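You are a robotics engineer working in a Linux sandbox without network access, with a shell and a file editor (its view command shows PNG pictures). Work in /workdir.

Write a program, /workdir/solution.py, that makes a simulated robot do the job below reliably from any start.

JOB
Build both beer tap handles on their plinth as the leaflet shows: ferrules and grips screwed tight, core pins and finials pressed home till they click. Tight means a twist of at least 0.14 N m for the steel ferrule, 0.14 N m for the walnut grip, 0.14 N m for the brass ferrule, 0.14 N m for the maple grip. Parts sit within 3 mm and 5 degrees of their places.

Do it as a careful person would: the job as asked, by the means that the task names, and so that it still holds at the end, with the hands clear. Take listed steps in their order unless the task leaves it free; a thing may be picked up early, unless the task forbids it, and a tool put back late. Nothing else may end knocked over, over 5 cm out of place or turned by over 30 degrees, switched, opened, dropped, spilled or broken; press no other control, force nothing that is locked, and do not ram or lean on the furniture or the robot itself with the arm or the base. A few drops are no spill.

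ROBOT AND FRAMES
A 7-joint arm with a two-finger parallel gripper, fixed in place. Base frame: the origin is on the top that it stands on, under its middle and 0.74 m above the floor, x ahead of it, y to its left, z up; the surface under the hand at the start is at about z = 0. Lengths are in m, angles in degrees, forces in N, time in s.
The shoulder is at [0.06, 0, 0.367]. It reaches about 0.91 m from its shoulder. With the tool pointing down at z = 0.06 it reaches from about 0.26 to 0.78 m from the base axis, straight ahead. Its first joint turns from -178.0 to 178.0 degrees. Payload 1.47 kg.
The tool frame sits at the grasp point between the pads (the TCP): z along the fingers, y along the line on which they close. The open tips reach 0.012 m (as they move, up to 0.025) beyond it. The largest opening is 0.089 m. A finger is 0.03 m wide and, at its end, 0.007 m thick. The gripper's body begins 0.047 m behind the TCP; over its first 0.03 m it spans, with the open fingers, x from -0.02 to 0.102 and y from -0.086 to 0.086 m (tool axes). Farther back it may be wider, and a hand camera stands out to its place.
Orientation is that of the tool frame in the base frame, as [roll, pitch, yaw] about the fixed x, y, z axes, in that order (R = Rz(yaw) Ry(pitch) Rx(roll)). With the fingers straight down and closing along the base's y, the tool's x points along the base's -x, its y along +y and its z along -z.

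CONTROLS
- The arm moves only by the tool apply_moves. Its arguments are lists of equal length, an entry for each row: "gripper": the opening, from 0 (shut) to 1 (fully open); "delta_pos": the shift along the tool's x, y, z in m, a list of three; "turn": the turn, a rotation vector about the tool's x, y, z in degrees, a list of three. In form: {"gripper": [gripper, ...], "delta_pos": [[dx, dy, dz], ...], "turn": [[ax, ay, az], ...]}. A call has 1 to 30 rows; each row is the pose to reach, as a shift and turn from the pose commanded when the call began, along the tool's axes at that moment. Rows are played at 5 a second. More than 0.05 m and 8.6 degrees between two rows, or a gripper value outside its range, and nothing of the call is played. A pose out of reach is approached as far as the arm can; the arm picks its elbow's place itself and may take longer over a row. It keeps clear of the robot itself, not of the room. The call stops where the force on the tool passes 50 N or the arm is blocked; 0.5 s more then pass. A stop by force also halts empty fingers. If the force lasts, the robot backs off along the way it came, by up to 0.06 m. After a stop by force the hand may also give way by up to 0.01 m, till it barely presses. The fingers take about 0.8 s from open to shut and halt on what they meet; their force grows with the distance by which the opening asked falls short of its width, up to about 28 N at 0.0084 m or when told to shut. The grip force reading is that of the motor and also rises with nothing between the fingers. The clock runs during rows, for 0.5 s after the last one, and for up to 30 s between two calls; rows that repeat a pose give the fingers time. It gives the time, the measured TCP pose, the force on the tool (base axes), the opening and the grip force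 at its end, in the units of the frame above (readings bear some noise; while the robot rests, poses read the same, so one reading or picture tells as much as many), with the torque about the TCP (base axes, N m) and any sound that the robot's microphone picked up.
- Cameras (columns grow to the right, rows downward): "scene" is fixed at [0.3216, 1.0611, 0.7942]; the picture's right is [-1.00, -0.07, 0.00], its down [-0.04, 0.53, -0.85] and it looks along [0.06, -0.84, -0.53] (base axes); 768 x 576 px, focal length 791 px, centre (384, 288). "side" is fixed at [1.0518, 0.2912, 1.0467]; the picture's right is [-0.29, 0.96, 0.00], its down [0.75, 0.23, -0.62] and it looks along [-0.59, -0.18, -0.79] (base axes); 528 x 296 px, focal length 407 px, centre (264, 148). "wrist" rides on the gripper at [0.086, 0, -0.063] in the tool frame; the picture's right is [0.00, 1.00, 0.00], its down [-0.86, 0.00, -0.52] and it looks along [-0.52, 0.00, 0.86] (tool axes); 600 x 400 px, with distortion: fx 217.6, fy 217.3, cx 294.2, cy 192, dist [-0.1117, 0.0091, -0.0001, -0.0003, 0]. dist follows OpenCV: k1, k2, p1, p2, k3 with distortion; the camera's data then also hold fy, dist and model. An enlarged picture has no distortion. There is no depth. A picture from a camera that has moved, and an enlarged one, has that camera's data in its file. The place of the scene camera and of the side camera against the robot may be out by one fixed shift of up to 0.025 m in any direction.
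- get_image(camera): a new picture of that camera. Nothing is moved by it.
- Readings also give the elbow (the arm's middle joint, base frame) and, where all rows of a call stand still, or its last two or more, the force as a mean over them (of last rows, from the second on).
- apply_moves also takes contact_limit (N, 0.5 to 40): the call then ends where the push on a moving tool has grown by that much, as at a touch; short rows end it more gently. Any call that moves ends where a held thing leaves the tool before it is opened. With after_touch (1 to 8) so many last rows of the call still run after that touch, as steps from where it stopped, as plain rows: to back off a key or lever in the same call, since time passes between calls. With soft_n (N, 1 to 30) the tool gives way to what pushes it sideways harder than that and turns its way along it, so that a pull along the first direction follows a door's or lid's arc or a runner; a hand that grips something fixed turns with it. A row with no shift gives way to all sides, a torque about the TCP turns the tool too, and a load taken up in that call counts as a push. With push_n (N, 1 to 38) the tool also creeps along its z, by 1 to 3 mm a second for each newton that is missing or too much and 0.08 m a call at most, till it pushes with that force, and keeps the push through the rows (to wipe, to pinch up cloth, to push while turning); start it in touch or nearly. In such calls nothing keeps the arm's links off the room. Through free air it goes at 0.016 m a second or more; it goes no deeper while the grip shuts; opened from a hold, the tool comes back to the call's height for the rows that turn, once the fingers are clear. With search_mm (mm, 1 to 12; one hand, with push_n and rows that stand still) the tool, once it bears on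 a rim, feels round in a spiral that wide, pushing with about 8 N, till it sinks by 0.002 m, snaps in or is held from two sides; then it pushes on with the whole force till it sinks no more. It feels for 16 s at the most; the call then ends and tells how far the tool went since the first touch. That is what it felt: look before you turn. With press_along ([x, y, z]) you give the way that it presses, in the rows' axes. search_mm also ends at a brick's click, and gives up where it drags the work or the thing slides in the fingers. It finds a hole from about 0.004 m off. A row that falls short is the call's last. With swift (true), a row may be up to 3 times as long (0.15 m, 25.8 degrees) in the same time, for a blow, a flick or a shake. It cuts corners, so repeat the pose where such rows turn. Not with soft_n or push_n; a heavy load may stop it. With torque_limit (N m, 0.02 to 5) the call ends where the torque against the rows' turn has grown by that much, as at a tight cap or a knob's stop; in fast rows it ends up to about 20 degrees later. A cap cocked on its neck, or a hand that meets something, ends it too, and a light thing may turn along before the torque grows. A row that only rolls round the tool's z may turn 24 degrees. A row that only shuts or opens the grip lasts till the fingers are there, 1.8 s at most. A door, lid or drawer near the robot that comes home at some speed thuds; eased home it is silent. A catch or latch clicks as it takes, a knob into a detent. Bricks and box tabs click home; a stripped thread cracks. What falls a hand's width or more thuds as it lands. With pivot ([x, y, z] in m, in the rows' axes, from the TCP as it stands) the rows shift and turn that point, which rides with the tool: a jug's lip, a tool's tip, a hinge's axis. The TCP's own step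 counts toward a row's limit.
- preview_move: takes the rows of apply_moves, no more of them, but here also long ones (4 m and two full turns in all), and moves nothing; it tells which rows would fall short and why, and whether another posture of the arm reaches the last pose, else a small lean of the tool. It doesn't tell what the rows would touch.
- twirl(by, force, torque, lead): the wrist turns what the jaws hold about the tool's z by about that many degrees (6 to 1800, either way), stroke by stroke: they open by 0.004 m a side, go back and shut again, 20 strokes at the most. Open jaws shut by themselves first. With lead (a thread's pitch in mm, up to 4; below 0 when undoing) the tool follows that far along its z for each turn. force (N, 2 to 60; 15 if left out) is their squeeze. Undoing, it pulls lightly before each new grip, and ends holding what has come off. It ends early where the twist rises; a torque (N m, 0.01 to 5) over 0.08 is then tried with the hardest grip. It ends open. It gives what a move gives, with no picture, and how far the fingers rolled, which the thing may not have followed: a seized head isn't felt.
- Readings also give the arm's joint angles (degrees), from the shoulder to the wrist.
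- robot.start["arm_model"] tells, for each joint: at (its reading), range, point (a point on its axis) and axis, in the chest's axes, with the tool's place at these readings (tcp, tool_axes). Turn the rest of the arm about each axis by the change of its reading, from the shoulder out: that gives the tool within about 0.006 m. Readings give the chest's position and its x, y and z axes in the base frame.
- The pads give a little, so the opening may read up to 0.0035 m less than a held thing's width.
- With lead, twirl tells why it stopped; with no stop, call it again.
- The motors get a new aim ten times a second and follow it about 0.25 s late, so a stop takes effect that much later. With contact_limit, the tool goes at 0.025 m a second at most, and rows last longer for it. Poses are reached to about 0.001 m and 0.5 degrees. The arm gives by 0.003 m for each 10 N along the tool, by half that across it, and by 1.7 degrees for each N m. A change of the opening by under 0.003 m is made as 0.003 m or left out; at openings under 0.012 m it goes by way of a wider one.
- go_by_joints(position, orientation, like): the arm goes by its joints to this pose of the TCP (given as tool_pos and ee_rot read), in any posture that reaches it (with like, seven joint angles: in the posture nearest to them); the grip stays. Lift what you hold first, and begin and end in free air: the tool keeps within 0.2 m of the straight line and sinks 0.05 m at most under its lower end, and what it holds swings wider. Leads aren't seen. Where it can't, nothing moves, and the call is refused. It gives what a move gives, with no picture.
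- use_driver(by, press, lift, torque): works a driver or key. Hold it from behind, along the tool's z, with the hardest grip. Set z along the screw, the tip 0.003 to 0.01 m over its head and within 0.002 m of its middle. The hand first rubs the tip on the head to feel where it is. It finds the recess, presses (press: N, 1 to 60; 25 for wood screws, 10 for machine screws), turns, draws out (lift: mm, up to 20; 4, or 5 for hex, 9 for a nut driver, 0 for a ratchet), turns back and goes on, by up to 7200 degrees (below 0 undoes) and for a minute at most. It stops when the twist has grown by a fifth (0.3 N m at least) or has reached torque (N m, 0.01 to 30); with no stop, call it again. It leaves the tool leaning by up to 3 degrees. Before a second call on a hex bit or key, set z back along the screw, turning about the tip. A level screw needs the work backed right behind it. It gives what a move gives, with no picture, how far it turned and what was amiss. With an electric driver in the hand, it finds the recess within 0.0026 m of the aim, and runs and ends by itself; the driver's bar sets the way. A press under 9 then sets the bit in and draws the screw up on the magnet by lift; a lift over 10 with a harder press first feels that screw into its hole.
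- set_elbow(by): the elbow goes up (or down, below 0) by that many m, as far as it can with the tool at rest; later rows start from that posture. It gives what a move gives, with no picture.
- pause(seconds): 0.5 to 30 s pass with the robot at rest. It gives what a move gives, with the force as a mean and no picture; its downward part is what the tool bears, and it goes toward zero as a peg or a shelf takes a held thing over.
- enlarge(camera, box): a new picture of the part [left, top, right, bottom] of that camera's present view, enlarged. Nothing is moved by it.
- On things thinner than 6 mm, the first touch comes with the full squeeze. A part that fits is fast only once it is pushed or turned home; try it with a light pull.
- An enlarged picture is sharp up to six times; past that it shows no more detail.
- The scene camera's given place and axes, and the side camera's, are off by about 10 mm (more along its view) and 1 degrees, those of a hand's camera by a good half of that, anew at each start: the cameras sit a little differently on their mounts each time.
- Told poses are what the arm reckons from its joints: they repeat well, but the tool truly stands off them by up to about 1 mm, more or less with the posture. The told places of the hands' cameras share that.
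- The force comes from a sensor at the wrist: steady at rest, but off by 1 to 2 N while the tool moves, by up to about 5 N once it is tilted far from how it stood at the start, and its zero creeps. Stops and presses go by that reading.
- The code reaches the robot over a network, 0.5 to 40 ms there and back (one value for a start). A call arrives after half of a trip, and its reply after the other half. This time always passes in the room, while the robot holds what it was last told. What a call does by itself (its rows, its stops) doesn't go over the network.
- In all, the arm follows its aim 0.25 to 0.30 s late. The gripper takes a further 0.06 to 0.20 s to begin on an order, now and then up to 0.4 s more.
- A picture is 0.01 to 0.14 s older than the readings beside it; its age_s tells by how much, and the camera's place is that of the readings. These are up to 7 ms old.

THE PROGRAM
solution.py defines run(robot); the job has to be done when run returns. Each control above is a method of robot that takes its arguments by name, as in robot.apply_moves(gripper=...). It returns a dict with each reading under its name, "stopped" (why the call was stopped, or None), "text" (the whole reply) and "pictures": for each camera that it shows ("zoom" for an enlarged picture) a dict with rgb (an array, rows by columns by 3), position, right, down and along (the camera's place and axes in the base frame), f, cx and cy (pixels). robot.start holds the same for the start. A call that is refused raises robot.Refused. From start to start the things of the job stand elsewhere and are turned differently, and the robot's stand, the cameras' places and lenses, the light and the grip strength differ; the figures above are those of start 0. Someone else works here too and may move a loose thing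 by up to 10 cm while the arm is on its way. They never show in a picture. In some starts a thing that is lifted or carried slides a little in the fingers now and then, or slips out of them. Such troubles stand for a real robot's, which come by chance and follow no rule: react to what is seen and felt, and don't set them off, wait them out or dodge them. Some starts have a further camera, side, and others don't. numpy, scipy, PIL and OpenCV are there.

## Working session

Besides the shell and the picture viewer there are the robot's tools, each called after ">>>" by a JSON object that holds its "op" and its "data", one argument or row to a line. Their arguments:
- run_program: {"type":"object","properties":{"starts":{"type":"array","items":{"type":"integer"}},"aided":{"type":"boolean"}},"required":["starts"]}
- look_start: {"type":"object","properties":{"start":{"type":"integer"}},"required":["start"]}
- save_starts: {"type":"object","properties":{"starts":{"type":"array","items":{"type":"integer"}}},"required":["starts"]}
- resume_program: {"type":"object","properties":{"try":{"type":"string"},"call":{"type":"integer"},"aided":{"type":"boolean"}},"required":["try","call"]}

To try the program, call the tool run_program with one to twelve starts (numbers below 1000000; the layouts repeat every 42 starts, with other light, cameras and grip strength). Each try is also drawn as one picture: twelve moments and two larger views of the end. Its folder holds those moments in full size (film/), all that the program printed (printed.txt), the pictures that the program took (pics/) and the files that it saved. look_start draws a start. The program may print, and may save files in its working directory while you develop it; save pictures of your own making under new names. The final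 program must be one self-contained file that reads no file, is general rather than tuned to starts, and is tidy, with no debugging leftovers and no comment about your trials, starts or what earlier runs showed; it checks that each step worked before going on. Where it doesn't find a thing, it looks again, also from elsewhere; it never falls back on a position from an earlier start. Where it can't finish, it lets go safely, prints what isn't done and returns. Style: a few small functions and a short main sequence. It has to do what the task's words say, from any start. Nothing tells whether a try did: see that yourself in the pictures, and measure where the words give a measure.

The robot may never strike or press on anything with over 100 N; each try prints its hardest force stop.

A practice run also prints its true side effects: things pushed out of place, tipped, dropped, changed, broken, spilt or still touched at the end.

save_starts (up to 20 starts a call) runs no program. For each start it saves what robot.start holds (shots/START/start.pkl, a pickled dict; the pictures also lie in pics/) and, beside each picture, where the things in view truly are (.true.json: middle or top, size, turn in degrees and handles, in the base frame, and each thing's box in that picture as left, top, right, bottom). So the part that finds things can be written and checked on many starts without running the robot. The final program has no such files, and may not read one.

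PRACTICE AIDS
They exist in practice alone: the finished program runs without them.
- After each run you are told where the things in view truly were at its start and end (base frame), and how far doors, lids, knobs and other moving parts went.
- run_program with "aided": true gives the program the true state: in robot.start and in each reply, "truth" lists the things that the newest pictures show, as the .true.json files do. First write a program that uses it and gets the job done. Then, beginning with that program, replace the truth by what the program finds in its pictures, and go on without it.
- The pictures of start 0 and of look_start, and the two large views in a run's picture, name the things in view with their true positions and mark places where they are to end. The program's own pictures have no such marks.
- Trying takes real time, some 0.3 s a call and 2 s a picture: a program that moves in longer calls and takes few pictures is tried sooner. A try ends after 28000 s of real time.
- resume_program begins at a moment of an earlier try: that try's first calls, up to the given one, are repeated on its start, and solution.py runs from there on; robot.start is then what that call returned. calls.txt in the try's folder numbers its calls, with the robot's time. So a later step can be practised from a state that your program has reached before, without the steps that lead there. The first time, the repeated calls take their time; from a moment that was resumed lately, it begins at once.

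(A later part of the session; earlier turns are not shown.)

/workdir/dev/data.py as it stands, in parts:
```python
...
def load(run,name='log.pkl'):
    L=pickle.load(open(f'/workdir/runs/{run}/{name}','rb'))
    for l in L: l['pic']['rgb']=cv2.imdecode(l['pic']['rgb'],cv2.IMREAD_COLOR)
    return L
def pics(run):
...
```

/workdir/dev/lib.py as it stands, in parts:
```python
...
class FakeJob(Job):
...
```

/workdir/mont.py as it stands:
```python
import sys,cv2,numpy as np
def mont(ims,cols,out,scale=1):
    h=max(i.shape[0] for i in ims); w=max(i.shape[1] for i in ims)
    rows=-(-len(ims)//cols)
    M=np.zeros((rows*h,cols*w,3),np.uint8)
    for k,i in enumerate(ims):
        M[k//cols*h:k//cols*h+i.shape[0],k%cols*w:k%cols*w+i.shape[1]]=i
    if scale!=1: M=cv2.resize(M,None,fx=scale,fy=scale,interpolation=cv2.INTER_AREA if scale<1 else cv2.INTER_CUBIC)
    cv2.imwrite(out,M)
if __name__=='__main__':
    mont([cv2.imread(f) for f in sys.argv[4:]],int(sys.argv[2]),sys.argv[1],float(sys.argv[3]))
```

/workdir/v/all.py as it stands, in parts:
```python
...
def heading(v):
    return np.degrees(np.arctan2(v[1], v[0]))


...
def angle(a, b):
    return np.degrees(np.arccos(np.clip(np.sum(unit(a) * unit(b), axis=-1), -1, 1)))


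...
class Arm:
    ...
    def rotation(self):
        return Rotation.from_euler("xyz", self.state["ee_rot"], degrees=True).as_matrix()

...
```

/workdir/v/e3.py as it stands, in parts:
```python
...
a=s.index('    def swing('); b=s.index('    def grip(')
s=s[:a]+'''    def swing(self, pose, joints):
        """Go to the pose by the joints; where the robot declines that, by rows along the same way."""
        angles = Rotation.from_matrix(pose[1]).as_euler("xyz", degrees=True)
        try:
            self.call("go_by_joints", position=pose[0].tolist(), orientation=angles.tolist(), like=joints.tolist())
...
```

```bash
cd /workdir && for s in 0 1 6; do echo "=== $s"; grep -v REFUSED runs/022_start$s/events.txt | grep -v "inspect" | cut -c1-200; done
```

```text
=== 0
19 studs {'brass': array([ 0.3075, -0.1279,  0.    ]), 'steel': array([ 0.3813, -0.0546,  0.    ])} mount [ 0.0027  0.0022 -0.0044 -0.0042  0.0007 -0.0082]
146 stock taken t=240.3 missing []
149 grasp steel ferrule cost 8.2 fits 0 pitch 180 w 37+8 tilt -6 side -1 roll -169 in hand [-8.  0. 18.]
161 set down [0.4716 0.2472 0.0126] tool [179.9, 0.2, -29.1]
171 grasp steel ferrule cost 2.6 fits 0 pitch 75 w 26+16 tilt -15 side 0 roll 27 in hand [ 0.  0. 18.]
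183 set down [0.4727 0.2475 0.0212] tool [-179.9, -64.9, 0.8]
193 grasp steel ferrule cost 0.3 fits 1 pitch 0 w 26+16 tilt 0 side 0 roll 5 in hand [ 0.  0. 11.]
203 in hand steel ferrule sc 0.69 moved [ 2.9 -0.  -2.9] turned 2.2 true [-1.2 -1.5  0.5] tt 0
206   ! seat apply_moves search the tool went since the first touch: [0.0012, -0.0002, -0.006] ; stopped in row 2: it sank and bears again, or is held from two sides
208 seated steel ferrule foot 32.7
218 screwed z 54.6
226 on handle off [0.4 0.2 0.7] steel ferrule at [381.7 -54.4  43.1] tilt 0 sc 0.75 m 0.73 err [ 0.7 -1.4  0.1] tt 0
226 DONE steel ferrule t=442.7
229 grasp brass ferrule cost 3.2 fits 0 pitch 82 w 26+16 tilt -8 side 0 roll 34 in hand [-4.  0. 18.]
244 set down [ 0.1946 -0.4509  0.0211] tool [179.5, -65.0, -42.8]
256 grasp brass ferrule cost 0.3 fits 1 pitch 0 w 26+16 tilt 0 side 0 roll 2 in hand [ 0.  0. 11.]
266 in hand brass ferrule sc 0.74 moved [-0.  -0.  -0.6] turned 0.6 true [-1.9 -1.2  0.8] tt 0
270 seated brass ferrule foot 29.8
280 screwed z 54.4
288 on handle off [0.6 0.  0.5] brass ferrule at [ 308.  -127.8   42.9] tilt 0 sc 0.76 m 0.73 err [ 0.  -0.8 -0.1] tt 0
288 DONE brass ferrule t=596.7
291 grasp walnut grip cost 2.0 fits 0 pitch 60 w 34+16 tilt -25 side 0 roll 46 in hand [-16.   0.  28.]
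306 set down [0.4733 0.2472 0.025 ] tool [179.8, -59.7, 31.2]
315 grasp walnut grip cost 0.2 fits 1 pitch 0 w 34+16 tilt 0 side 0 roll 5 in hand [ 0.  0. 30.]
325 in hand walnut grip sc 0.82 moved [ 0.1 -0.   0.3] turned 0.2 true [-0.7 -1.2  1. ] tt 0
328   ! seat apply_moves search the tool went since the first touch: [-0.0015, -0.0007, 0.0]
330 seated walnut grip foot 54.3
340 screwed z 108.5
348 on handle off [0.3 0.4 0.5] walnut grip at [381.6 -54.2  79.5] tilt 0 sc 0.81 m 0.72 err [ 0.6 -1.2  0.5] tt 0
348 DONE walnut grip t=797.9
351 grasp maple grip cost 3.2 fits 0 pitch 53 w 34+8 tilt -31 side 0 roll 106 in hand [-15.   0.  30.]
352 NOT still there maple grip
362 grasp maple grip cost 2.6 fits 0 pitch 60 w 34+8 tilt -24 side 0 roll 108 in hand [-16.   0.  28.]
377 set down [ 0.1954 -0.4515  0.025 ] tool [179.5, -60.1, -42.8]
388 grasp maple grip cost 0.2 fits 1 pitch 0 w 34+16 tilt 0 side 0 roll 1 in hand [ 0.  0. 30.]
398 in hand maple grip sc 0.70 moved [-0.3 -0.  -0.1] turned 0.6 true [-0.7 -0.7 -0.1] tt 1
402 seated maple grip foot 54.0
412 screwed z 109.0
420 on handle off [0.4 0.1 0.7] maple grip at [ 307.9 -127.8   79.7] tilt 0 sc 0.78 m 0.74 err [-0.1 -0.8  0.7] tt 0
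420 DONE maple grip t=1002.7
423 grasp steel pin cost 0.2 fits 1 pitch 0 w 10+16 tilt 0 side 0 roll 2 in hand [ 0.  0. 47.]
433 in hand steel pin sc 0.43 moved [ 8.2  0.  -9.7] turned 5.6 true [-0.9 -1.1 -1.4] tt 0
437 seated steel pin foot 100.6
455 pressed foot 92.1
464 on handle off [-0.7 -0.1 -1.1] steel pin at [380.6 -54.7 139.9] tilt 0 sc 0.46 m 0.60 err [ 0.6 -1.7 -2.1] tt 1
464 DONE steel pin t=1047.8
467 grasp brass pin cost 0.2 fits 1 pitch 0 w 10+16 tilt 0 side 0 roll -4 in hand [ 0.  0. 47.]
477 in hand brass pin sc 0.55 moved [-1.7 -0.  -0.2] turned 0.1 true [-0.6 -0.8 -2.7] tt 0
481 seated brass pin foot 106.3
505 pressed foot 91.1
516 on handle off [ 0.3 -0.4 -0.5] brass pin at [ 307.8 -128.2  140.5] tilt 0 sc 0.55 m 0.70 err [ 0.8 -1.2 -1.5] tt 0
516 DONE brass pin t=1096.5
519 grasp red collar cost 0.5 fits 1 pitch 0 w 36+16 tilt 0 side 0 roll 0 in hand [ 0.  0. 22.]
529 in hand red collar sc 0.84 moved [-2.  -0.   1.7] turned 1.3 true [-0.5 -1.   0.1] tt 0
532   ! seat apply_moves search the tool went since the first touch: [-0.0004, 0.001, -0.0591]
534 seated red collar foot 119.5
545 on handle off [0.9 0.1 0. ] red collar at [382.2 -54.5 116. ] tilt 0 sc 0.73 m 0.73 err [ 0.2 -1.5  0. ] tt 0
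545 DONE red collar t=1139.6
548 grasp black collar cost 1.0 fits 1 pitch 0 w 36+16 tilt 0 side 0 roll -43 in hand [ 0.  0. 22.]
558 in hand black collar sc 0.77 moved [-1.7 -0.   0.9] turned 1.6 true [-0.7 -1.1 -0.4] tt 0
562 seated black collar foot 120.0
573 on handle off [ 0.5 -0.5  0.2] black collar at [ 308.  -128.4  116.2] tilt 0 sc 0.66 m 0.64 err [ 0.  -1.4  0.2] tt 0
573 DONE black collar t=1178.5
576 grasp barrel cost 0.6 fits 1 pitch -7 w 40+16 tilt -7 side 0 roll -16 in hand [ 0.  0. 15.]
586 in hand barrel sc 0.72 moved [-0.5 -0.  -0.6] turned 0.0 true [-1.4 -0.3 -0.3] tt 0
589   ! seat apply_moves search the tool went since the first touch: [0.0015, 0.0015, -0.0594]
591 seated barrel foot 122.1
600 on handle off [-0.   0.4  0.3] barrel at [381.3 -54.2 143.3] tilt 0 sc 0.80 m 0.80 err [ 0.3 -1.2  0.3] tt 0
600 DONE barrel t=1221.9
603 grasp hop cone cost 2.5 fits 1 pitch 0 w 41+16 tilt 0 side 0 roll 135 in hand [ 0.  0. 19.]
613 in hand hop cone sc 0.64 moved [-0.1  0.  -0.6] turned 1.2 true [-0.2 -0.1 -0.8] tt 0
617 seated hop cone foot 121.9
628 on handle off [-0.2 -0.1  0.9] hop cone at [ 307.3 -128.   143.9] tilt 0 sc 0.64 m 0.62 err [ 0.3 -1.   0.9] tt 0
628 DONE hop cone t=1276.4
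631 grasp white collar cost 1.0 fits 1 pitch 0 w 32+16 tilt 0 side 0 roll -0 in hand [ 0.  0. 26.]
641 in hand white collar sc 0.75 moved [-1.2  0.   1.1] turned 8.6 true [ 0.3 -0.6 -0.6] tt 6
645 seated white collar foot 164.2
653 on handle off [ 0.7 -0.6  0. ] white collar at [382.  -55.2 170. ] tilt 0 sc 0.77 m 0.77 err [ 0.  -1.2  0. ] tt 0
653 DONE white collar t=1310.0
656 grasp blue collar cost 1.6 fits 1 pitch 0 w 32+16 tilt 0 side 0 roll -50 in hand [-8.  0. 23.]
666 in hand blue collar sc 0.84 moved [-0.8  0.  -0.1] turned 2.0 true [-0.7 -1.  -0.6] tt 1
670 seated blue collar foot 163.8
680 on handle off [ 0.4 -0.3 -0.1] blue collar at [ 307.8 -128.2  169.9] tilt 0 sc 0.80 m 0.79 err [ 0.8 -1.2 -0.1] tt 0
680 DONE blue collar t=1350.7
683 grasp steel finial cost 6.2 fits 0 pitch 165 w 29+16 tilt -14 side 0 roll -5 in hand [-4.  0. 18.]
695 set down [0.5372 0.269  0.0155] tool [179.9, -65.0, 29.4]
705 grasp steel finial cost 0.3 fits 1 pitch 0 w 29+16 tilt 0 side 0 roll -6 in hand [ 0.  0. 16.]
715 in hand steel finial sc 0.63 moved [ 4.  -0.  -3.1] turned 0.0 true [ 0.9 -0.6  0.5] tt 90
718   ! seat apply_moves search the tool went since the first touch: [0.0052, 0.0014, 0.0]
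718 TROUBLE in seat it does not go on
725 set down [0.4731 0.2479 0.0176] tool [179.8, 0.0, 31.4]
732 on handle off [ 6.5  9.7 -3.6] steel finial at [387.8 -45.  187.1] tilt 0 sc 0.23 m 0.21 err [ -81.2 -292.   173.1] tt 90
740 TROUBLE in close_on the fingers did not get it
748 on handle off [ 2.2 -5.2  2.4] steel finial at [383.5 -59.8 193. ] tilt 0 sc 0.26 m 0.20 err [ -85.5 -306.8  179. ] tt 90
756 TROUBLE in close_on the fingers did not get it
764 on handle off [ 1.8 -5.7  1.9] steel finial at [383.1 -60.3 192.5] tilt 0 sc 0.26 m 0.20 err [ -85.9 -307.3  178.5] tt 90
772 TROUBLE in close_on the fingers did not get it
780 on handle off [ 2.3 -4.4  2.5] steel finial at [383.6 -59.  193.2] tilt 0 sc 0.27 m 0.21 err [ -85.4 -306.   179.2] tt 90
788 TROUBLE in close_on the fingers did not get it
796 NOT seen on handle
805 grasp steel finial cost 0.3 fits 1 pitch 0 w 29+16 tilt 0 side 0 roll 5 in hand [ 0.  0. 16.]
815 in hand steel finial sc 0.68 moved [ 0.1 -0.   0.7] turned 0.0 true [ 1.1 -0.8  1.2] tt 90
818   ! seat apply_moves search the tool went since the first touch: [0.0058, 0.0017, -0.0001]
818 TROUBLE in seat it does not go on
825 set down [0.4734 0.2471 0.0152] tool [-180.0, -0.1, 31.0]
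832 on handle off [ 7.1  8.8 -3.4] steel finial at [388.4 -45.8 187.3] tilt 0 sc 0.24 m 0.22 err [ -84.6 -294.8  173.3] tt 90
832 TROUBLE in mount the steel finial could not be fitted
833 END mem 326 cpu 196 t 1587.3
=== 1
18 studs {'brass': array([ 0.3423, -0.0902,  0.    ]), 'steel': array([ 0.4159, -0.0167,  0.    ])} mount [-0.0005 -0.0035  0.0089 -0.0017  0.0013 -0.0127]
162 stock taken t=255.6 missing []
165 grasp steel ferrule cost 5.9 fits 0 pitch -105 w 26+16 tilt 36 side -0 roll -75 in hand [-4.  0. 20.]
177 set down [0.4436 0.3072 0.0134] tool [-179.9, 14.9, -81.1]
187 grasp steel ferrule cost 2.7 fits 0 pitch 75 w 26+16 tilt -15 side 0 roll 60 in hand [ 0.  0. 18.]
199   ! set_down apply_moves  the forearm leant on something, up to 23 N
200   ! set_down apply_moves  the forearm leant on something, up to 54 N ; hardest press of base, trunk or arm so far: 53 N ; stopped in row 4: the arm was blocked (forearm on something outside)
200 TROUBLE in set_down the arm met something
201   ! set_down apply_moves  the forearm leant on something, up to 11 N ; hardest press of base, trunk or arm so far: 53 N
205   ! set_down apply_moves  the forearm leant on something, up to 45 N ; hardest press of base, trunk or arm so far: 57 N ; stopped in row 8: the arm was blocked (forearm on something outside)
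205 TROUBLE in set_down the arm met something
206   ! let_go apply_moves  the forearm leant on something, up to 17 N ; hardest press of base, trunk or arm so far: 57 N
207   ! let_go apply_moves  the forearm leant on something, up to 9 N ; hardest press of base, trunk or arm so far: 57 N
214 NOT seen on handle
296 stock taken t=433.3 missing []
299 grasp steel ferrule cost 3.1 fits 0 pitch -38 w 26+8 tilt 52 side -0 roll 35 in hand [-11.   0.  15.]
314 set down [0.4425 0.3073 0.0205] tool [-179.8, 22.6, 38.9]
324 grasp steel ferrule cost 0.3 fits 1 pitch 0 w 26+16 tilt 0 side 0 roll -3 in hand [ 0.  0. 11.]
334 in hand steel ferrule sc 0.66 moved [0.1 0.  0.2] turned 0.9 true [ 0.5 -0.3  0.2] tt 0
337   ! seat apply_moves search the tool went since the first touch: [-0.0003, -0.001, -0.0064] ; hardest press of base, trunk or arm so far: 57 N ; stopped in row 2: it sank and bears again, or is he
339 seated steel ferrule foot 29.6
349 screwed z 53.7
357 on handle off [ 0.3 -0.1  0.8] steel ferrule at [416.2 -16.9  43.2] tilt 0 sc 0.74 m 0.73 err [0.2 1.1 0.2] tt 0
357 DONE steel ferrule t=586.2
360 grasp brass ferrule cost 3.0 fits 0 pitch 75 w 26+16 tilt -15 side 0 roll 151 in hand [ 0.  0. 18.]
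369   ! set_down apply_moves  hardest press of base, trunk or arm so far: 57 N ; stopped in row 12: the held thing left the tool
376 set down [ 0.1453 -0.4566  0.0192] tool [179.5, -64.7, -48.7]
429 stock taken t=684.2 missing []
429 TROUBLE in enter no way to get the hand there
437 NOT seen on handle
486 stock taken t=771.5 missing []
486 TROUBLE in enter no way to get the hand there
494 NOT seen on handle
543 stock taken t=851.4 missing []
543 TROUBLE in enter no way to get the hand there
551 NOT seen on handle
599 stock taken t=935.9 missing []
599 TROUBLE in enter no way to get the hand there
607 NOT seen on handle
656 stock taken t=1027.0 missing []
656 TROUBLE in enter no way to get the hand there
664 NOT seen on handle
713 stock taken t=1110.0 missing []
713 TROUBLE in enter no way to get the hand there
721 NOT seen on handle
721 TROUBLE in mount the brass ferrule could not be fitted
722 END mem 317 cpu 321 t 1140.3
=== 6
16 studs {'brass': array([ 0.2356, -0.1265,  0.    ]), 'steel': array([ 0.3092, -0.053 ,  0.    ])} mount [-0.0059  0.011  -0.0092 -0.0067 -0.0013 -0.0027]
184 stock taken t=290.5 missing []
187 grasp steel ferrule cost 2.8 fits 0 pitch 68 w 26+16 tilt -22 side 0 roll -65 in hand [ 4.  0. 20.]
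202 set down [0.4418 0.2922 0.0194] tool [-179.8, -57.4, 37.5]
212 grasp steel ferrule cost 0.3 fits 1 pitch 0 w 26+16 tilt 0 side 0 roll -2 in hand [ 0.  0. 11.]
222 in hand steel ferrule sc 0.74 moved [ 0.7  0.  -0.4] turned 1.3 true [0.7 0.  0.4] tt 0
226 seated steel ferrule foot 30.1
236 screwed z 54.5
244 on handle off [ 0.2 -0.1 -0. ] steel ferrule at [309.4 -53.1  42.4] tilt 0 sc 0.69 m 0.68 err [-0.6 -0.1 -0.6] tt 0
244 DONE steel ferrule t=444.6
247 grasp brass ferrule cost 3.1 fits 0 pitch 68 w 26+16 tilt -22 side 0 roll -32 in hand [ 0.  0. 20.]
262 set down [0.3154 0.3776 0.0183] tool [-179.8, -64.9, 86.0]
272 grasp brass ferrule cost 0.4 fits 1 pitch 0 w 26+16 tilt 0 side 0 roll 4 in hand [ 0.  0. 11.]
273 NOT still there brass ferrule
327 stock taken t=553.8 missing []
330 grasp brass ferrule cost 0.3 fits 1 pitch 0 w 26+16 tilt 0 side 0 roll -2 in hand [ 0.  0. 11.]
335 TROUBLE in enter no way to get the hand there
335 TROUBLE in seat no way to get the hand there
342 set down [0.3793 0.3557 0.0182] tool [-179.7, -0.1, 47.9]
349 NOT seen on handle
358 grasp brass ferrule cost 0.4 fits 1 pitch 0 w 26+16 tilt 0 side 0 roll -0 in hand [ 0.  0. 11.]
363 TROUBLE in enter no way to get the hand there
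363 TROUBLE in seat no way to get the hand there
370 set down [0.3784 0.3559 0.017 ] tool [-179.7, -0.1, 48.3]
377 NOT seen on handle
386 grasp brass ferrule cost 0.3 fits 1 pitch 0 w 26+16 tilt 0 side 0 roll -0 in hand [ 0.  0. 11.]
391 TROUBLE in enter no way to get the hand there
391 TROUBLE in seat no way to get the hand there
398 set down [0.3784 0.3556 0.018 ] tool [-179.7, -0.1, 48.4]
405 NOT seen on handle
414 grasp brass ferrule cost 0.3 fits 1 pitch 0 w 26+16 tilt 0 side 0 roll -0 in hand [ 0.  0. 11.]
419 TROUBLE in enter no way to get the hand there
419 TROUBLE in seat no way to get the hand there
426 set down [0.3789 0.356  0.0179] tool [180.0, -0.2, 48.0]
433 NOT seen on handle
442 grasp brass ferrule cost 0.3 fits 1 pitch 0 w 26+16 tilt 0 side 0 roll -0 in hand [ 0.  0. 11.]
447 TROUBLE in enter no way to get the hand there
447 TROUBLE in seat no way to get the hand there
454 set down [0.379  0.3557 0.018 ] tool [179.7, 0.1, 48.4]
461 NOT seen on handle
470 grasp brass ferrule cost 0.3 fits 1 pitch 0 w 26+16 tilt 0 side 0 roll -0 in hand [ 0.  0. 11.]
475 TROUBLE in enter no way to get the hand there
475 TROUBLE in seat no way to get the hand there
482 set down [0.3789 0.3562 0.0184] tool [179.9, -0.1, 48.3]
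489 NOT seen on handle
489 TROUBLE in mount the brass ferrule could not be fitted
490 END mem 319 cpu 153 t 757.1
```

View /workdir/start0/pics/000_scene.png

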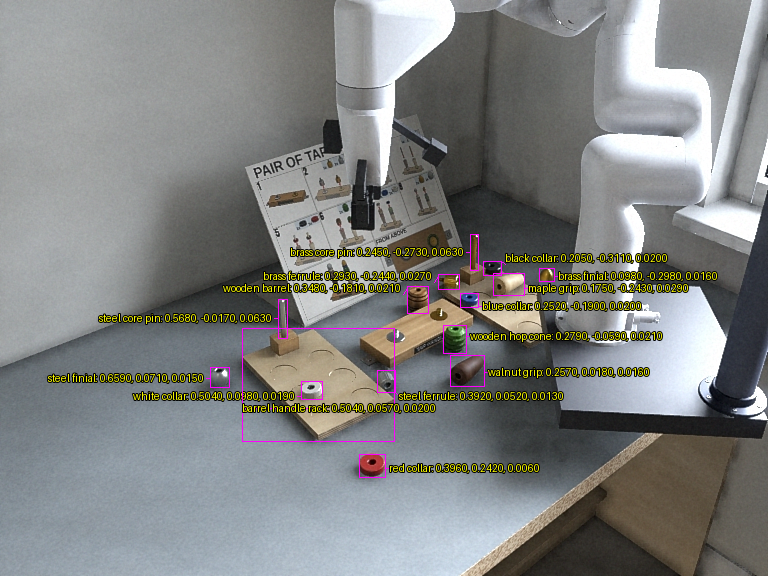

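```bash
cd /workdir && for s in 9 15; do echo "=== $s"; grep -v REFUSED runs/022_start$s/events.txt | grep -v "inspect" | cut -c1-170 | sed -n '1,200p' | grep -v "DONE\|screwed"; done; echo; echo == 13;  grep -v REFUSED runs/022_start13/events.txt | cut -c1-170 | sed -n '20,90p'
```

```text
=== 9
19 studs {'brass': array([ 0.3417, -0.0912,  0.    ]), 'steel': array([ 0.4153, -0.0177,  0.    ])} mount [-0.0046  0.0051  0.0002  0.0004 -0.0011  0.0019]
158 stock taken t=238.2 missing []
161 grasp steel ferrule cost 2.7 fits 0 pitch 68 w 26+16 tilt -22 side 0 roll -20 in hand [ 4.  0. 20.]
173 set down [0.4    0.3063 0.0192] tool [179.6, -57.8, 72.5]
183 grasp steel ferrule cost 0.3 fits 1 pitch 0 w 26+16 tilt 0 side 0 roll -6 in hand [ 0.  0. 11.]
184 NOT still there steel ferrule
239 stock taken t=339.8 missing []
242 grasp steel ferrule cost 0.3 fits 1 pitch 0 w 26+16 tilt 0 side 0 roll 0 in hand [ 0.  0. 11.]
247   ! take apply_moves  stopped in row 5: the held thing left the tool
251 TROUBLE in look_in_hand it slipped out
251 TROUBLE in seat it slipped out
259 on handle off [0.3 0.2 4.6] steel ferrule at [415.7 -17.6  47. ] tilt 0 sc 0.73 m 0.72 err [-0.3  0.4 -1. ] tt 0
274 on handle off [0.5 0.1 0.2] steel ferrule at [415.9 -17.6  42.6] tilt 0 sc 0.72 m 0.72 err [-0.1  0.4 -0.4] tt 0
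277 grasp brass ferrule cost 3.3 fits 0 pitch 75 w 26+16 tilt -14 side 0 roll 132 in hand [ 4.  0. 21.]
292 set down [ 0.1663 -0.478   0.0204] tool [180.0, -59.9, -77.3]
302 grasp brass ferrule cost 0.3 fits 1 pitch 0 w 26+16 tilt 0 side 0 roll 6 in hand [ 0.  0. 11.]
312 in hand brass ferrule sc 0.78 moved [0.6 0.  0. ] turned 1.5 true [0.8 0.  0.9] tt 0
316 seated brass ferrule foot 30.4
334 on handle off [ 0.4 -0.1 -0. ] brass ferrule at [342.1 -91.3  42.4] tilt 0 sc 0.74 m 0.71 err [-0.9 -0.3 -0.6] tt 0
337 grasp walnut grip cost 6.0 fits 0 pitch 90 w 34+8 tilt 5 side 0 roll -82 in hand [-15.   0.  15.]
349 set down [0.4209 0.285  0.0158] tool [179.9, 0.1, 38.2]
359 grasp walnut grip cost 2.0 fits 0 pitch 60 w 34+16 tilt -25 side 0 roll -0 in hand [-16.   0.  28.]
371 set down [0.4212 0.2846 0.025 ] tool [-180.0, -60.0, 68.5]
381 grasp walnut grip cost 0.2 fits 1 pitch 0 w 34+16 tilt 0 side 0 roll -2 in hand [ 0.  0. 30.]
391 in hand walnut grip sc 0.81 moved [-0.7  0.   0.8] turned 0.2 true [0.8 0.4 1.1] tt 1
395 seated walnut grip foot 54.4
413 on handle off [0.3 0.1 0.5] walnut grip at [415.6 -17.6  79.5] tilt 0 sc 0.82 m 0.71 err [-0.4  0.4  0.5] tt 0
416 grasp maple grip cost 3.6 fits 0 pitch 68 w 34+16 tilt -18 side -12 roll 16 in hand [-18.   0.  29.]
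421   ! take apply_moves  stopped in row 6: the held thing left the tool
428 set down [ 0.2729 -0.4142  0.025 ] tool [-179.7, -65.2, -33.1]
487 stock taken t=923.4 missing []
490 grasp maple grip cost 3.3 fits 0 pitch 68 w 34+16 tilt -17 side -12 roll 17 in hand [-18.   0.  29.]
505 set down [ 0.2724 -0.4152  0.025 ] tool [179.5, -64.8, -32.4]
516 grasp maple grip cost 0.2 fits 1 pitch 0 w 34+16 tilt 0 side 0 roll 3 in hand [ 0.  0. 30.]
526 in hand maple grip sc 0.78 moved [ 0.3 -0.   0.1] turned 0.5 true [1.2 0.2 0.1] tt 0
530 seated maple grip foot 53.7
548 on handle off [0.3 0.1 0.5] maple grip at [342.  -91.1  79.5] tilt 0 sc 0.78 m 0.77 err [-1.  -0.1  0.5] tt 0
551 grasp steel pin cost 0.2 fits 1 pitch 0 w 10+16 tilt 0 side 0 roll -4 in hand [ 0.  0. 47.]
561 in hand steel pin sc 0.59 moved [-2.4  0.   4.6] turned 9.1 true [ 0.5  0.  -1.6] tt 0
565 seated steel pin foot 104.4
593 TROUBLE in press it did not click
594   ! let_go apply_moves  heard: thud
603 NOT seen on handle
702 stock taken t=1317.3 missing ['steel pin']
788 stock taken t=1460.5 missing []
791 grasp steel pin cost 5.4 fits 1 pitch 60 w 10+8 tilt -17 side -12 roll -91 in hand [-22.   0.  39.]
797 TROUBLE in close_on the fingers did not get it
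805 NOT seen on handle
903 stock taken t=1631.8 missing ['steel pin']
978 stock taken t=1755.8 missing []
981 grasp steel pin cost 4.9 fits 1 pitch 90 w 10+16 tilt 0 side 0 roll -160 in hand [-35.   0.  22.]
991 in hand steel pin sc 0.48 moved [-10.6   0.    3.9] turned 12.6 true [-1.6  0.5  0.8] tt 0
995 seated steel pin foot 100.9
1020 TROUBLE in press it did not click
1021   ! let_go apply_moves  heard: thud
1032 on handle off [ 0.2 -0.  11.2] steel pin at [415.6 -17.7 152.2] tilt 0 sc 0.09 m 0.22 err [-26.4 146.3 147.2] tt 90
1040 TROUBLE in close_on the fingers did not get it
1050 on handle off [ 0.2  0.  16.8] steel pin at [415.5 -17.7 157.8] tilt 0 sc 0.08 m 0.21 err [-26.5 146.3 152.8] tt 90
1058 TROUBLE in close_on the fingers did not get it
1068 on handle off [ 0.1 -0.  17.3] steel pin at [415.4 -17.8 158.3] tilt 0 sc 0.08 m 0.21 err [-26.6 146.2 153.3] tt 90
1076 TROUBLE in close_on the fingers did not get it
1086 on handle off [ 0.2 -0.  17.3] steel pin at [415.6 -17.8 158.3] tilt 0 sc 0.08 m 0.21 err [-26.4 146.2 153.3] tt 90
1086 TROUBLE in mount the steel pin could not be fitted
1087 END mem 323 cpu 388 t 1879.8
=== 15
16 studs {'brass': array([0.3072, 0.1274, 0.    ]), 'steel': array([0.3073, 0.2314, 0.    ])} mount [-0.0056  0.0027 -0.0021  0.0013  0.0032 -0.0193]
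144 stock taken t=210.8 missing []
147 grasp steel ferrule cost 5.9 fits 0 pitch 82 w 26+8 tilt -6 side 24 roll 115 in hand [ 4.  0. 21.]
159 set down [0.1575 0.5394 0.0205] tool [179.5, -65.1, 80.2]
169 grasp steel ferrule cost 0.4 fits 1 pitch 0 w 26+16 tilt 0 side 0 roll 4 in hand [ 0.  0. 11.]
176   ! seat go_by_joints  stopped: the held thing left the tool
179 TROUBLE in look_in_hand it slipped out
179 TROUBLE in seat it slipped out
187 NOT seen on handle
244 stock taken t=347.2 missing []
247 grasp steel ferrule cost 0.4 fits 1 pitch 0 w 26+16 tilt 0 side 0 roll 4 in hand [ 0.  0. 11.]
256 in hand steel ferrule sc 0.64 moved [-0.2  0.  -0.1] turned 1.3 true [-1.7 -0.1  0.9] tt 0
260 seated steel ferrule foot 30.6
278 on handle off [0.4 0.  0.2] steel ferrule at [307.7 231.4  42.6] tilt 0 sc 0.73 m 0.73 err [ 0.7 -0.6 -0.4] tt 0
281 grasp brass ferrule cost 5.5 fits 0 pitch -90 w 26+16 tilt -0 side -0 roll -41 in hand [-4.  0. 19.]
292 set down [ 0.4866 -0.1808  0.0124] tool [179.9, 0.1, 97.3]
302 grasp brass ferrule cost 3.0 fits 0 pitch 82 w 26+16 tilt -7 side 0 roll -59 in hand [ 0.  0. 18.]
319 set down [ 0.4874 -0.1805  0.0217] tool [179.9, -64.9, 7.1]
331 grasp brass ferrule cost 0.3 fits 1 pitch 0 w 26+16 tilt 0 side 0 roll -1 in hand [ 0.  0. 11.]
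341 in hand brass ferrule sc 0.64 moved [-0.  -0.   3.9] turned 0.0 true [-0.8  0.3  3.9] tt 0
344   ! seat apply_moves search the tool went since the first touch: [-0.0006, 0.0006, -0.006] ; stopped in row 2: it sank and bears again, or is held from two sides
346 seated brass ferrule foot 29.4
364 on handle off [0.9 0.2 0.5] brass ferrule at [308.1 127.6  42.9] tilt 0 sc 0.73 m 0.71 err [ 1.1 -0.4 -0.1] tt 0
367 grasp walnut grip cost 2.9 fits 0 pitch 68 w 34+16 tilt -18 side 0 roll -29 in hand [-10.   0.  19.]
382 set down [ 0.4871 -0.1809  0.025 ] tool [179.4, -64.9, 7.8]
394 grasp walnut grip cost 0.2 fits 1 pitch 0 w 34+16 tilt 0 side 0 roll -1 in hand [ 0.  0. 30.]
404 in hand walnut grip sc 0.53 moved [-7.2  0.   5.5] turned 2.1 true [-1.6  0.2  2. ] tt 0
407   ! seat apply_moves search the tool went since the first touch: [-0.0042, -0.0033, -0.0079] ; stopped in row 2: it sank and bears again, or is held from two sides
409 seated walnut grip foot 49.6
427 on handle off [0.7 0.2 0.7] walnut grip at [308.  231.6  79.7] tilt 0 sc 0.81 m 0.75 err [ 1.  -0.4  0.7] tt 0
432 grasp maple grip cost 3.4 fits 0 pitch -22 w 34+8 tilt 63 side -0 roll -129 in hand [-1.  0. 33.]
447 set down [0.0973 0.4498 0.025 ] tool [179.7, 22.6, 85.1]
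456 grasp maple grip cost 0.2 fits 1 pitch 0 w 34+16 tilt 0 side 0 roll -1 in hand [ 0.  0. 30.]
466 in hand maple grip sc 0.67 moved [ 0.8  0.  -0.8] turned 0.2 true [-0.2  0.3 -0.2] tt 0
469   ! seat apply_moves search the tool went since the first touch: [-0.0007, 0.0, -0.0059] ; stopped in row 2: it sank and bears again, or is held from two sides
471 seated maple grip foot 53.5
489 on handle off [0.5 0.4 0.8] maple grip at [307.7 127.8  79.8] tilt 0 sc 0.74 m 0.68 err [ 0.7 -0.2  0.8] tt 0
492 grasp steel pin cost 0.2 fits 1 pitch 0 w 10+16 tilt 0 side 0 roll -3 in hand [ 0.  0. 47.]
502 in hand steel pin sc 0.47 moved [-11.6   0.   11.6] turned 6.0 true [-0.2 -0.2 -0.9] tt 0
506 seated steel pin foot 99.0
531 TROUBLE in press it did not click
539 NOT seen on handle
639 stock taken t=1218.2 missing []
639 TROUBLE in enter no way to get the hand there
647 on handle off [-0.5 -0.3 -2. ] steel pin at [306.8 231.2 139. ] tilt 0 sc 0.09 m 0.24 err [-125.2   -5.8  134. ] tt 90
655 TROUBLE in close_on the fingers did not get it
663 NOT seen on handle
755 stock taken t=1378.8 missing []
755 TROUBLE in enter no way to get the hand there
763 on handle off [-0.2 -0.2 17.5] steel pin at [307.1 231.2 158.5] tilt 0 sc 0.06 m 0.20 err [-124.9   -5.8  153.5] tt 90
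771 TROUBLE in close_on the fingers did not get it
779 NOT seen on handle
871 stock taken t=1538.1 missing []
871 TROUBLE in enter no way to get the hand there
879 NOT seen on handle
879 TROUBLE in mount the steel pin could not be fitted
880 END mem 324 cpu 300 t 1557.7

== 13
171 grasp steel ferrule cost 3.6 fits 0 pitch 68 w 26+8 tilt -22 side 0 roll 30 in hand [ 0.  0. 20.]
184   ! set_down apply_moves  the forearm leant on something, up to 55 N ; hardest press of base, trunk or arm so far: 54 N ; stopped in row 10: the arm was blocked (fore
184 TROUBLE in set_down the arm met something
185   ! set_down apply_moves  the forearm leant on something, up to 9 N ; hardest press of base, trunk or arm so far: 54 N
189   ! set_down apply_moves  the forearm leant on something, up to 58 N ; hardest press of base, trunk or arm so far: 57 N ; stopped in row 11: the arm was blocked (fore
189 TROUBLE in set_down the arm met something
190   ! let_go apply_moves  the forearm leant on something, up to 14 N ; hardest press of base, trunk or arm so far: 57 N
198 NOT seen on handle
204 inspect steel ferrule: steel ferrule at [408.8 309.2  18.4] tilt 0 sc 0.46 m 0.45 err [ 0.8  0.2 -0.6] tt 0
207 grasp steel ferrule cost 0.3 fits 1 pitch 0 w 26+16 tilt 0 side 0 roll -6 in hand [ 0.  0. 11.]
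217 in hand steel ferrule sc 0.68 moved [ 0.8  0.  -0.1] turned 1.1 true [-1.  -0.2  0.5] tt 0
221 seated steel ferrule foot 29.5
231 screwed z 53.5
239 on handle off [ 0.5  0.2 -0. ] steel ferrule at [382.4 -52.8  42.4] tilt 0 sc 0.67 m 0.63 err [ 1.4  0.2 -0.6] tt 0
239 DONE steel ferrule t=432.7
242 grasp brass ferrule cost 3.5 fits 0 pitch 82 w 26+16 tilt -7 side 0 roll 159 in hand [ 0.  0. 18.]
243 NOT still there brass ferrule
250 inspect brass ferrule: brass ferrule at [325.3  58.3  10.8] tilt 89 sc 0.52 m 0.51 err [ 0.3  0.3 -2.2] tt 90
253 grasp brass ferrule cost 3.7 fits 0 pitch 82 w 26+16 tilt -7 side 0 roll 162 in hand [ 4.  0. 21.]
268 set down [0.4083 0.3135 0.021 ] tool [-179.8, -65.0, 71.8]
275 inspect brass ferrule: brass ferrule at [405.7 304.9  17.4] tilt 0 sc 0.66 m 0.62 err [ 0.7  0.9 -1.6] tt 0
278 grasp brass ferrule cost 0.4 fits 1 pitch 0 w 26+16 tilt 0 side 0 roll -5 in hand [ 0.  0. 11.]
288 in hand brass ferrule sc 0.63 moved [ 0.5  0.  -1.2] turned 1.3 true [-0.8  0.3 -1.5] tt 0
292 seated brass ferrule foot 29.2
302 screwed z 53.4
310 on handle off [ 0.2 -0.2 -0.2] brass ferrule at [ 308.7 -126.7   42.2] tilt 0 sc 0.70 m 0.64 err [ 0.7  0.3 -0.8] tt 0
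310 DONE brass ferrule t=599.5
313 grasp walnut grip cost 6.3 fits 0 pitch -98 w 34+8 tilt 7 side -0 roll 161 in hand [19.  0. 13.]
325 set down [ 0.4939 -0.111   0.0161] tool [179.7, 7.3, 105.3]
332 inspect walnut grip: walnut grip at [ 496.6 -109.2   14.7] tilt 88 sc 0.58 m 0.57 err [ 0.6 -0.2 -1.3] tt 85
335 grasp walnut grip cost 5.6 fits 0 pitch 105 w 34+16 tilt 17 side 0 roll -59 in hand [-18.   0.  13.]
347 set down [ 0.4931 -0.111   0.0157] tool [-179.9, -14.8, -14.4]
354 inspect walnut grip: walnut grip at [ 495.1 -105.8   14.7] tilt 85 sc 0.71 m 0.69 err [ 1.1  0.2 -1.3] tt 85
357 grasp walnut grip cost 5.5 fits 0 pitch 98 w 34+16 tilt 13 side 0 roll 1 in hand [-19.   0.  13.]
369 set down [ 0.4936 -0.1113  0.0162] tool [180.0, -7.5, 16.0]
376 inspect walnut grip: walnut grip at [ 492.6 -111.3   14.1] tilt 86 sc 0.71 m 0.67 err [ 0.6 -0.3 -0.9] tt 85
379 grasp walnut grip cost 3.5 fits 0 pitch 68 w 34+16 tilt -18 side 12 roll 26 in hand [-10.   0.  26.]
391 set down [ 0.4937 -0.1114  0.025 ] tool [179.3, -64.8, -73.8]
397 inspect walnut grip: walnut grip at [ 493.2 -108.8   31.2] tilt 0 sc 0.74 m 0.66 err [1.2 0.2 0.2] tt 0
400 grasp walnut grip cost 0.2 fits 1 pitch 0 w 34+16 tilt 0 side 0 roll 2 in hand [ 0.  0. 30.]
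410 in hand walnut grip sc 0.67 moved [ 0.2 -0.   0.4] turned 0.1 true [-0.8  0.8  0.6] tt 0
414 seated walnut grip foot 53.8
424 screwed z 110.2
432 on handle off [0.3 0.2 0.6] walnut grip at [382.2 -52.7  79.6] tilt 0 sc 0.72 m 0.66 err [1.2 0.3 0.6] tt 0
432 DONE walnut grip t=872.3
435 grasp maple grip cost 6.3 fits 0 pitch 180 w 62+16 tilt 6 side -5 roll 152 in hand [ 4.  0. 14.]
447 set down [ 0.2186 -0.4293  0.0176] tool [-179.6, -0.1, -129.8]
454 inspect maple grip: maple grip at [ 218.9 -428.6   15.2] tilt 86 sc 0.66 m 0.65 err [ 0.9 -0.6  0.2] tt 85
457 grasp maple grip cost 5.4 fits 0 pitch 90 w 34+16 tilt 4 side 0 roll 29 in hand [-19.   0.  15.]
469 set down [ 0.1975 -0.4506  0.0168] tool [180.0, -0.1, -73.0]
476 inspect maple grip: maple grip at [ 197.6 -448.8   15.8] tilt 89 sc 0.53 m 0.53 err [1.6 0.2 0.8] tt 85
479 grasp maple grip cost 5.3 fits 0 pitch 90 w 34+16 tilt 1 side 0 roll -1 in hand [-19.   0.  15.]
491 set down [ 0.1968 -0.4503  0.0163] tool [-180.0, -0.2, -72.8]
498 inspect maple grip: maple grip at [ 197.2 -450.8   15.1] tilt 86 sc 0.67 m 0.67 err [ 1.2 -0.8  0.1] tt 85
501 grasp maple grip cost 5.3 fits 0 pitch 90 w 34+16 tilt 4 side 0 roll 1 in hand [-19.   0.  15.]
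513 set down [ 0.1972 -0.4503  0.016 ] tool [-180.0, 0.0, -73.2]
520 inspect maple grip: maple grip at [ 197.5 -448.4   16.1] tilt 90 sc 0.51 m 0.51 err [1.5 0.6 1.1] tt 85
523 grasp maple grip cost 5.3 fits 0 pitch 90 w 34+16 tilt 0 side 0 roll -1 in hand [-19.   0.  15.]
535 set down [ 0.1972 -0.4499  0.0159] tool [-179.6, -0.2, -73.2]
542 inspect maple grip: maple grip at [ 197.9 -450.3   15.4] tilt 86 sc 0.67 m 0.67 err [ 0.9 -1.3  0.4] tt 85
545 grasp maple grip cost 5.3 fits 0 pitch 90 w 34+16 tilt 4 side 0 roll 1 in hand [-19.   0.  15.]
557 set down [ 0.1972 -0.4504  0.0168] tool [-179.9, -0.1, -73.4]
565 NOT seen on handle
571 inspect maple grip: maple grip at [ 197.6 -449.    15.6] tilt 86 sc 0.67 m 0.67 err [ 1.6 -1.   0.6] tt 85
574 grasp maple grip cost 5.3 fits 0 pitch 90 w 34+16 tilt 4 side 0 roll -0 in hand [-19.   0.  15.]
586 set down [ 0.1974 -0.4502  0.0165] tool [179.9, -0.2, -73.0]
593 inspect maple grip: maple grip at [ 197.4 -448.7   15.4] tilt 86 sc 0.69 m 0.69 err [ 1.4 -0.7  0.4] tt 85
596 grasp maple grip cost 5.3 fits 0 pitch 90 w 34+16 tilt 4 side 0 roll 0 in hand [-19.   0.  15.]
608 set down [ 0.1971 -0.4509  0.0166] tool [180.0, 0.3, -73.0]
615 inspect maple grip: maple grip at [ 196.8 -449.3   15.3] tilt 86 sc 0.68 m 0.68 err [ 0.8 -1.3  0.3] tt 85
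618 grasp maple grip cost 5.3 fits 0 pitch 90 w 34+16 tilt 4 side 0 roll 1 in hand [-19.   0.  15.]
```

```bash
cd /workdir && cat dev/data.py dev/mont.py; ls shots/1 shots/1/pics; python3 -c "
import json
t=json.load(open('shots/1/pics/000_scene.true.json'))
for x in (t if isinstance(t,list) else t.get('things',t)): print(x)
" | cut -c1-330; ls runs/022_start1 runs/022_start1/film; grep inspect runs/022_start1/events.txt | tail -3
```

```text
import pickle,cv2,numpy as np,glob
def load(run,name='log.pkl'):
    L=pickle.load(open(f'/workdir/runs/{run}/{name}','rb'))
    for l in L: l['pic']['rgb']=cv2.imdecode(l['pic']['rgb'],cv2.IMREAD_COLOR)
    return L
def pics(run):
    L=[]
    with open(f'/workdir/runs/{run}/pics.pkl','rb') as f:
        while True:
            try: l=pickle.load(f)
            except EOFError: break
            l['pic']['rgb']=cv2.imdecode(l['pic']['rgb'],cv2.IMREAD_COLOR); L.append(l)
    return L
shots/1:
pics
start.pkl

shots/1/pics:
000_scene.json
000_scene.png
000_scene.true.json
000_side.json
000_side.png
000_side.true.json
000_wrist.json
000_wrist.png
000_wrist.true.json
{'name': 'red collar', 'centre': [0.365, 0.279, 0.006], 'size': [0.036, 0.036, 0.012], 'yaw': -2.0, 'tilt': 0, 'foot_top_z': [0.0, 0.012], 'box': [342, 423, 368, 450]}
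{'name': 'white collar', 'centre': [0.187, 0.167, 0.006], 'size': [0.032, 0.032, 0.012], 'yaw': -123.0, 'tilt': 0, 'foot_top_z': [0.0, 0.012], 'box': [479, 379, 502, 402]}
{'name': 'wooden barrel', 'centre': [0.411, 0.105, 0.021], 'size': [0.04, 0.04, 0.042], 'yaw': -81.0, 'tilt': 0, 'foot_top_z': [0.0, 0.042], 'box': [339, 307, 365, 339]}
{'name': 'black collar', 'centre': [0.322, -0.204, 0.015], 'size': [0.036, 0.036, 0.012], 'yaw': -33.0, 'tilt': 39, 'foot_top_z': [-0.003, 0.034], 'box': [429, 186, 450, 207]}
{'name': 'blue collar', 'centre': [0.388, -0.224, 0.006], 'size': [0.032, 0.032, 0.012], 'yaw': 39.0, 'tilt': 0, 'foot_top_z': [0.0, 0.012], 'box': [397, 179, 415, 195]}
{'name': 'wooden hop cone', 'centre': [0.306, 0.069, 0.021], 'size': [0.041, 0.041, 0.042], 'yaw': -122.0, 'tilt': 0, 'foot_top_z': [0.0, 0.042], 'box': [410, 301, 436, 331]}
{'name': 'steel ferrule', 'centre': [0.478, 0.241, 0.016], 'size': [0.026, 0.026, 0.037], 'yaw': 134.0, 'tilt': 142, 'foot_top_z': [-0.006, 0.039], 'box': [271, 378, 293, 405]}
{'name': 'walnut grip', 'centre': [0.491, 0.023, 0.015], 'size': [0.034, 0.034, 0.062], 'yaw': 43.0, 'tilt': 85, 'foot_top_z': [-0.008, 0.038], 'box': [303, 255, 327, 295]}
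{'name': 'steel core pin', 'centre': [0.605, 0.039, 0.063], 'size': [0.01, 0.01, 0.098], 'yaw': 45.0, 'tilt': 0, 'foot_top_z': [0.014, 0.112], 'box': [234, 230, 249, 264]}
{'name': 'steel finial', 'centre': [0.583, 0.22, 0.015], 'size': [0.029, 0.029, 0.029], 'yaw': -119.0, 'tilt': 0, 'foot_top_z': [0.0, 0.029], 'box': [210, 357, 231, 378]}
{'name': 'brass ferrule', 'centre': [0.166, -0.312, 0.013], 'size': [0.026, 0.026, 0.037], 'yaw': 80.0, 'tilt': 90, 'foot_top_z': [0.0, 0.026], 'box': [522, 160, 538, 178]}
{'name': 'maple grip', 'centre': [0.259, -0.09, 0.015], 'size': [0.034, 0.034, 0.062], 'yaw': 156.0, 'tilt': 85, 'foot_top_z': [-0.008, 0.038], 'box': [454, 229, 480, 267]}
{'name': 'brass core pin', 'centre': [0.286, -0.279, 0.063], 'size': [0.01, 0.01, 0.098], 'yaw': 45.0, 'tilt': 0, 'foot_top_z': [0.014, 0.112], 'box': [463, 130, 473, 164]}
{'name': 'brass finial', 'centre': [0.315, -0.043, 0.016], 'size': [0.028, 0.028, 0.032], 'yaw': -149.0, 'tilt': 0, 'foot_top_z': [0.0, 0.032], 'box': [420, 255, 437, 275]}
{'name': 'barrel handle rack', 'centre': [0.535, 0.108, 0.02], 'size': [0.14, 0.24, 0.04], 'yaw': -135.0, 'tilt': 0, 'foot_top_z': [0.0, 0.04], 'box': [203, 246, 353, 396]}
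runs/022_start1:
calls.txt
events.txt
film
film.png
log.txt
pics
pics.pkl
printed.txt
solution.py

runs/022_start1/film:
00_0s.png
01_28s.png
02_67s.png
03_110s.png
04_176s.png
05_228s.png
06_331s.png
07_421s.png
08_641s.png
09_798s.png
10_1062s.png
11_1140s.png
599 inspect brass ferrule: brass ferrule at [ 304.5 -310.9   13.7] tilt 90 sc 0.69 m 0.68 err [0.5 2.1 0.7] tt 90
656 inspect brass ferrule: brass ferrule at [ 304.9 -311.1   14.1] tilt 90 sc 0.69 m 0.67 err [0.9 1.9 1.1] tt 90
713 inspect brass ferrule: brass ferrule at [ 304.7 -311.1   14.5] tilt 90 sc 0.70 m 0.69 err [0.7 1.9 1.5] tt 90cat: dev/mont.py: No such file or directory
```

```bash
cd /workdir && cat mont.py 2>/dev/null | head -20; ls dev; python3 - <<'E'
import sys; sys.path.insert(0,'dev')
from lib import *
L=pics('022_start1'); l=[x for x in L if 'inspect' in x['tag']][-3:]
job=FakeJob(l[-1]['things'])
for n,t in job.things.items(): print(n,t.place,round(heading(t.rotation[:,0])),round(angle(t.axis,Z)))
cv2.imwrite('v/a.png',np.hstack([x['pic']['rgb'][...,::-1] for x in l]))
E
```

```text
import sys,cv2,numpy as np
def mont(ims,cols,out,scale=1):
    h=max(i.shape[0] for i in ims); w=max(i.shape[1] for i in ims)
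    rows=-(-len(ims)//cols)
    M=np.zeros((rows*h,cols*w,3),np.uint8)
    for k,i in enumerate(ims):
        M[k//cols*h:k//cols*h+i.shape[0],k%cols*w:k%cols*w+i.shape[1]]=i
    if scale!=1: M=cv2.resize(M,None,fx=scale,fy=scale,interpolation=cv2.INTER_AREA if scale<1 else cv2.INTER_CUBIC)
    cv2.imwrite(out,M)
if __name__=='__main__':
    mont([cv2.imread(f) for f in sys.argv[4:]],int(sys.argv[2]),sys.argv[1],float(sys.argv[3]))
ba.py
base.py
data.py
dims.py
ed.py
f1.py
f2.py
f3.py
f4.py
f5.py
g1.py
g10.py
g11.py
g12.py
g13.py
g14.py
g15.py
g2.py
g3.py
g4.py
g5.py
g6.py
g7.py
g8.py
g9.py
h1.py
h2.py
h3.py
h4.py
k2.py
k3.py
kin.py
lib.py
m1.py
m2.py
mk.sh
mounts.pkl
over.py
p1.py
p2.py
p3.py
p4.py
show.sh
t_elbow.py
trace.py
truth.py
w.py
x.py
x1.py
x2.py
stand [0. 0. 0.] 0 0
plinth [ 0.3791 -0.0535  0.    ] -135 0
steel rack [0.5347 0.1091 0.    ] -135 0
brass rack [ 0.2174 -0.2081  0.    ] -135 0
leaflet [ 0.4422 -0.2324  0.0065] -135 30
leaflet foot [ 0.4422 -0.2324  0.    ] -135 0
steel pin [0.6041 0.0395 0.0614] 0 0
brass pin [ 0.2871 -0.2776  0.0617] 0 0
red collar [0.3642 0.2792 0.006 ] 0 0
blue collar [ 0.3876 -0.2222  0.0065] 0 0
hop cone [0.3061 0.0692 0.0222] 0 0
barrel [0.4106 0.1059 0.0216] 0 0
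walnut grip [0.4908 0.0242 0.0157] -66 85
brass finial [ 0.3147 -0.0417  0.0164] 0 0
maple grip [ 0.2592 -0.0882  0.0168] -99 85
black collar [ 0.3222 -0.2024  0.0158] 2 41
white collar [0.188  0.1675 0.0075] 0 0
steel finial [0.5827 0.2202 0.0138] 0 0
steel ferrule [ 0.4162 -0.0169  0.0432] 0 0
```

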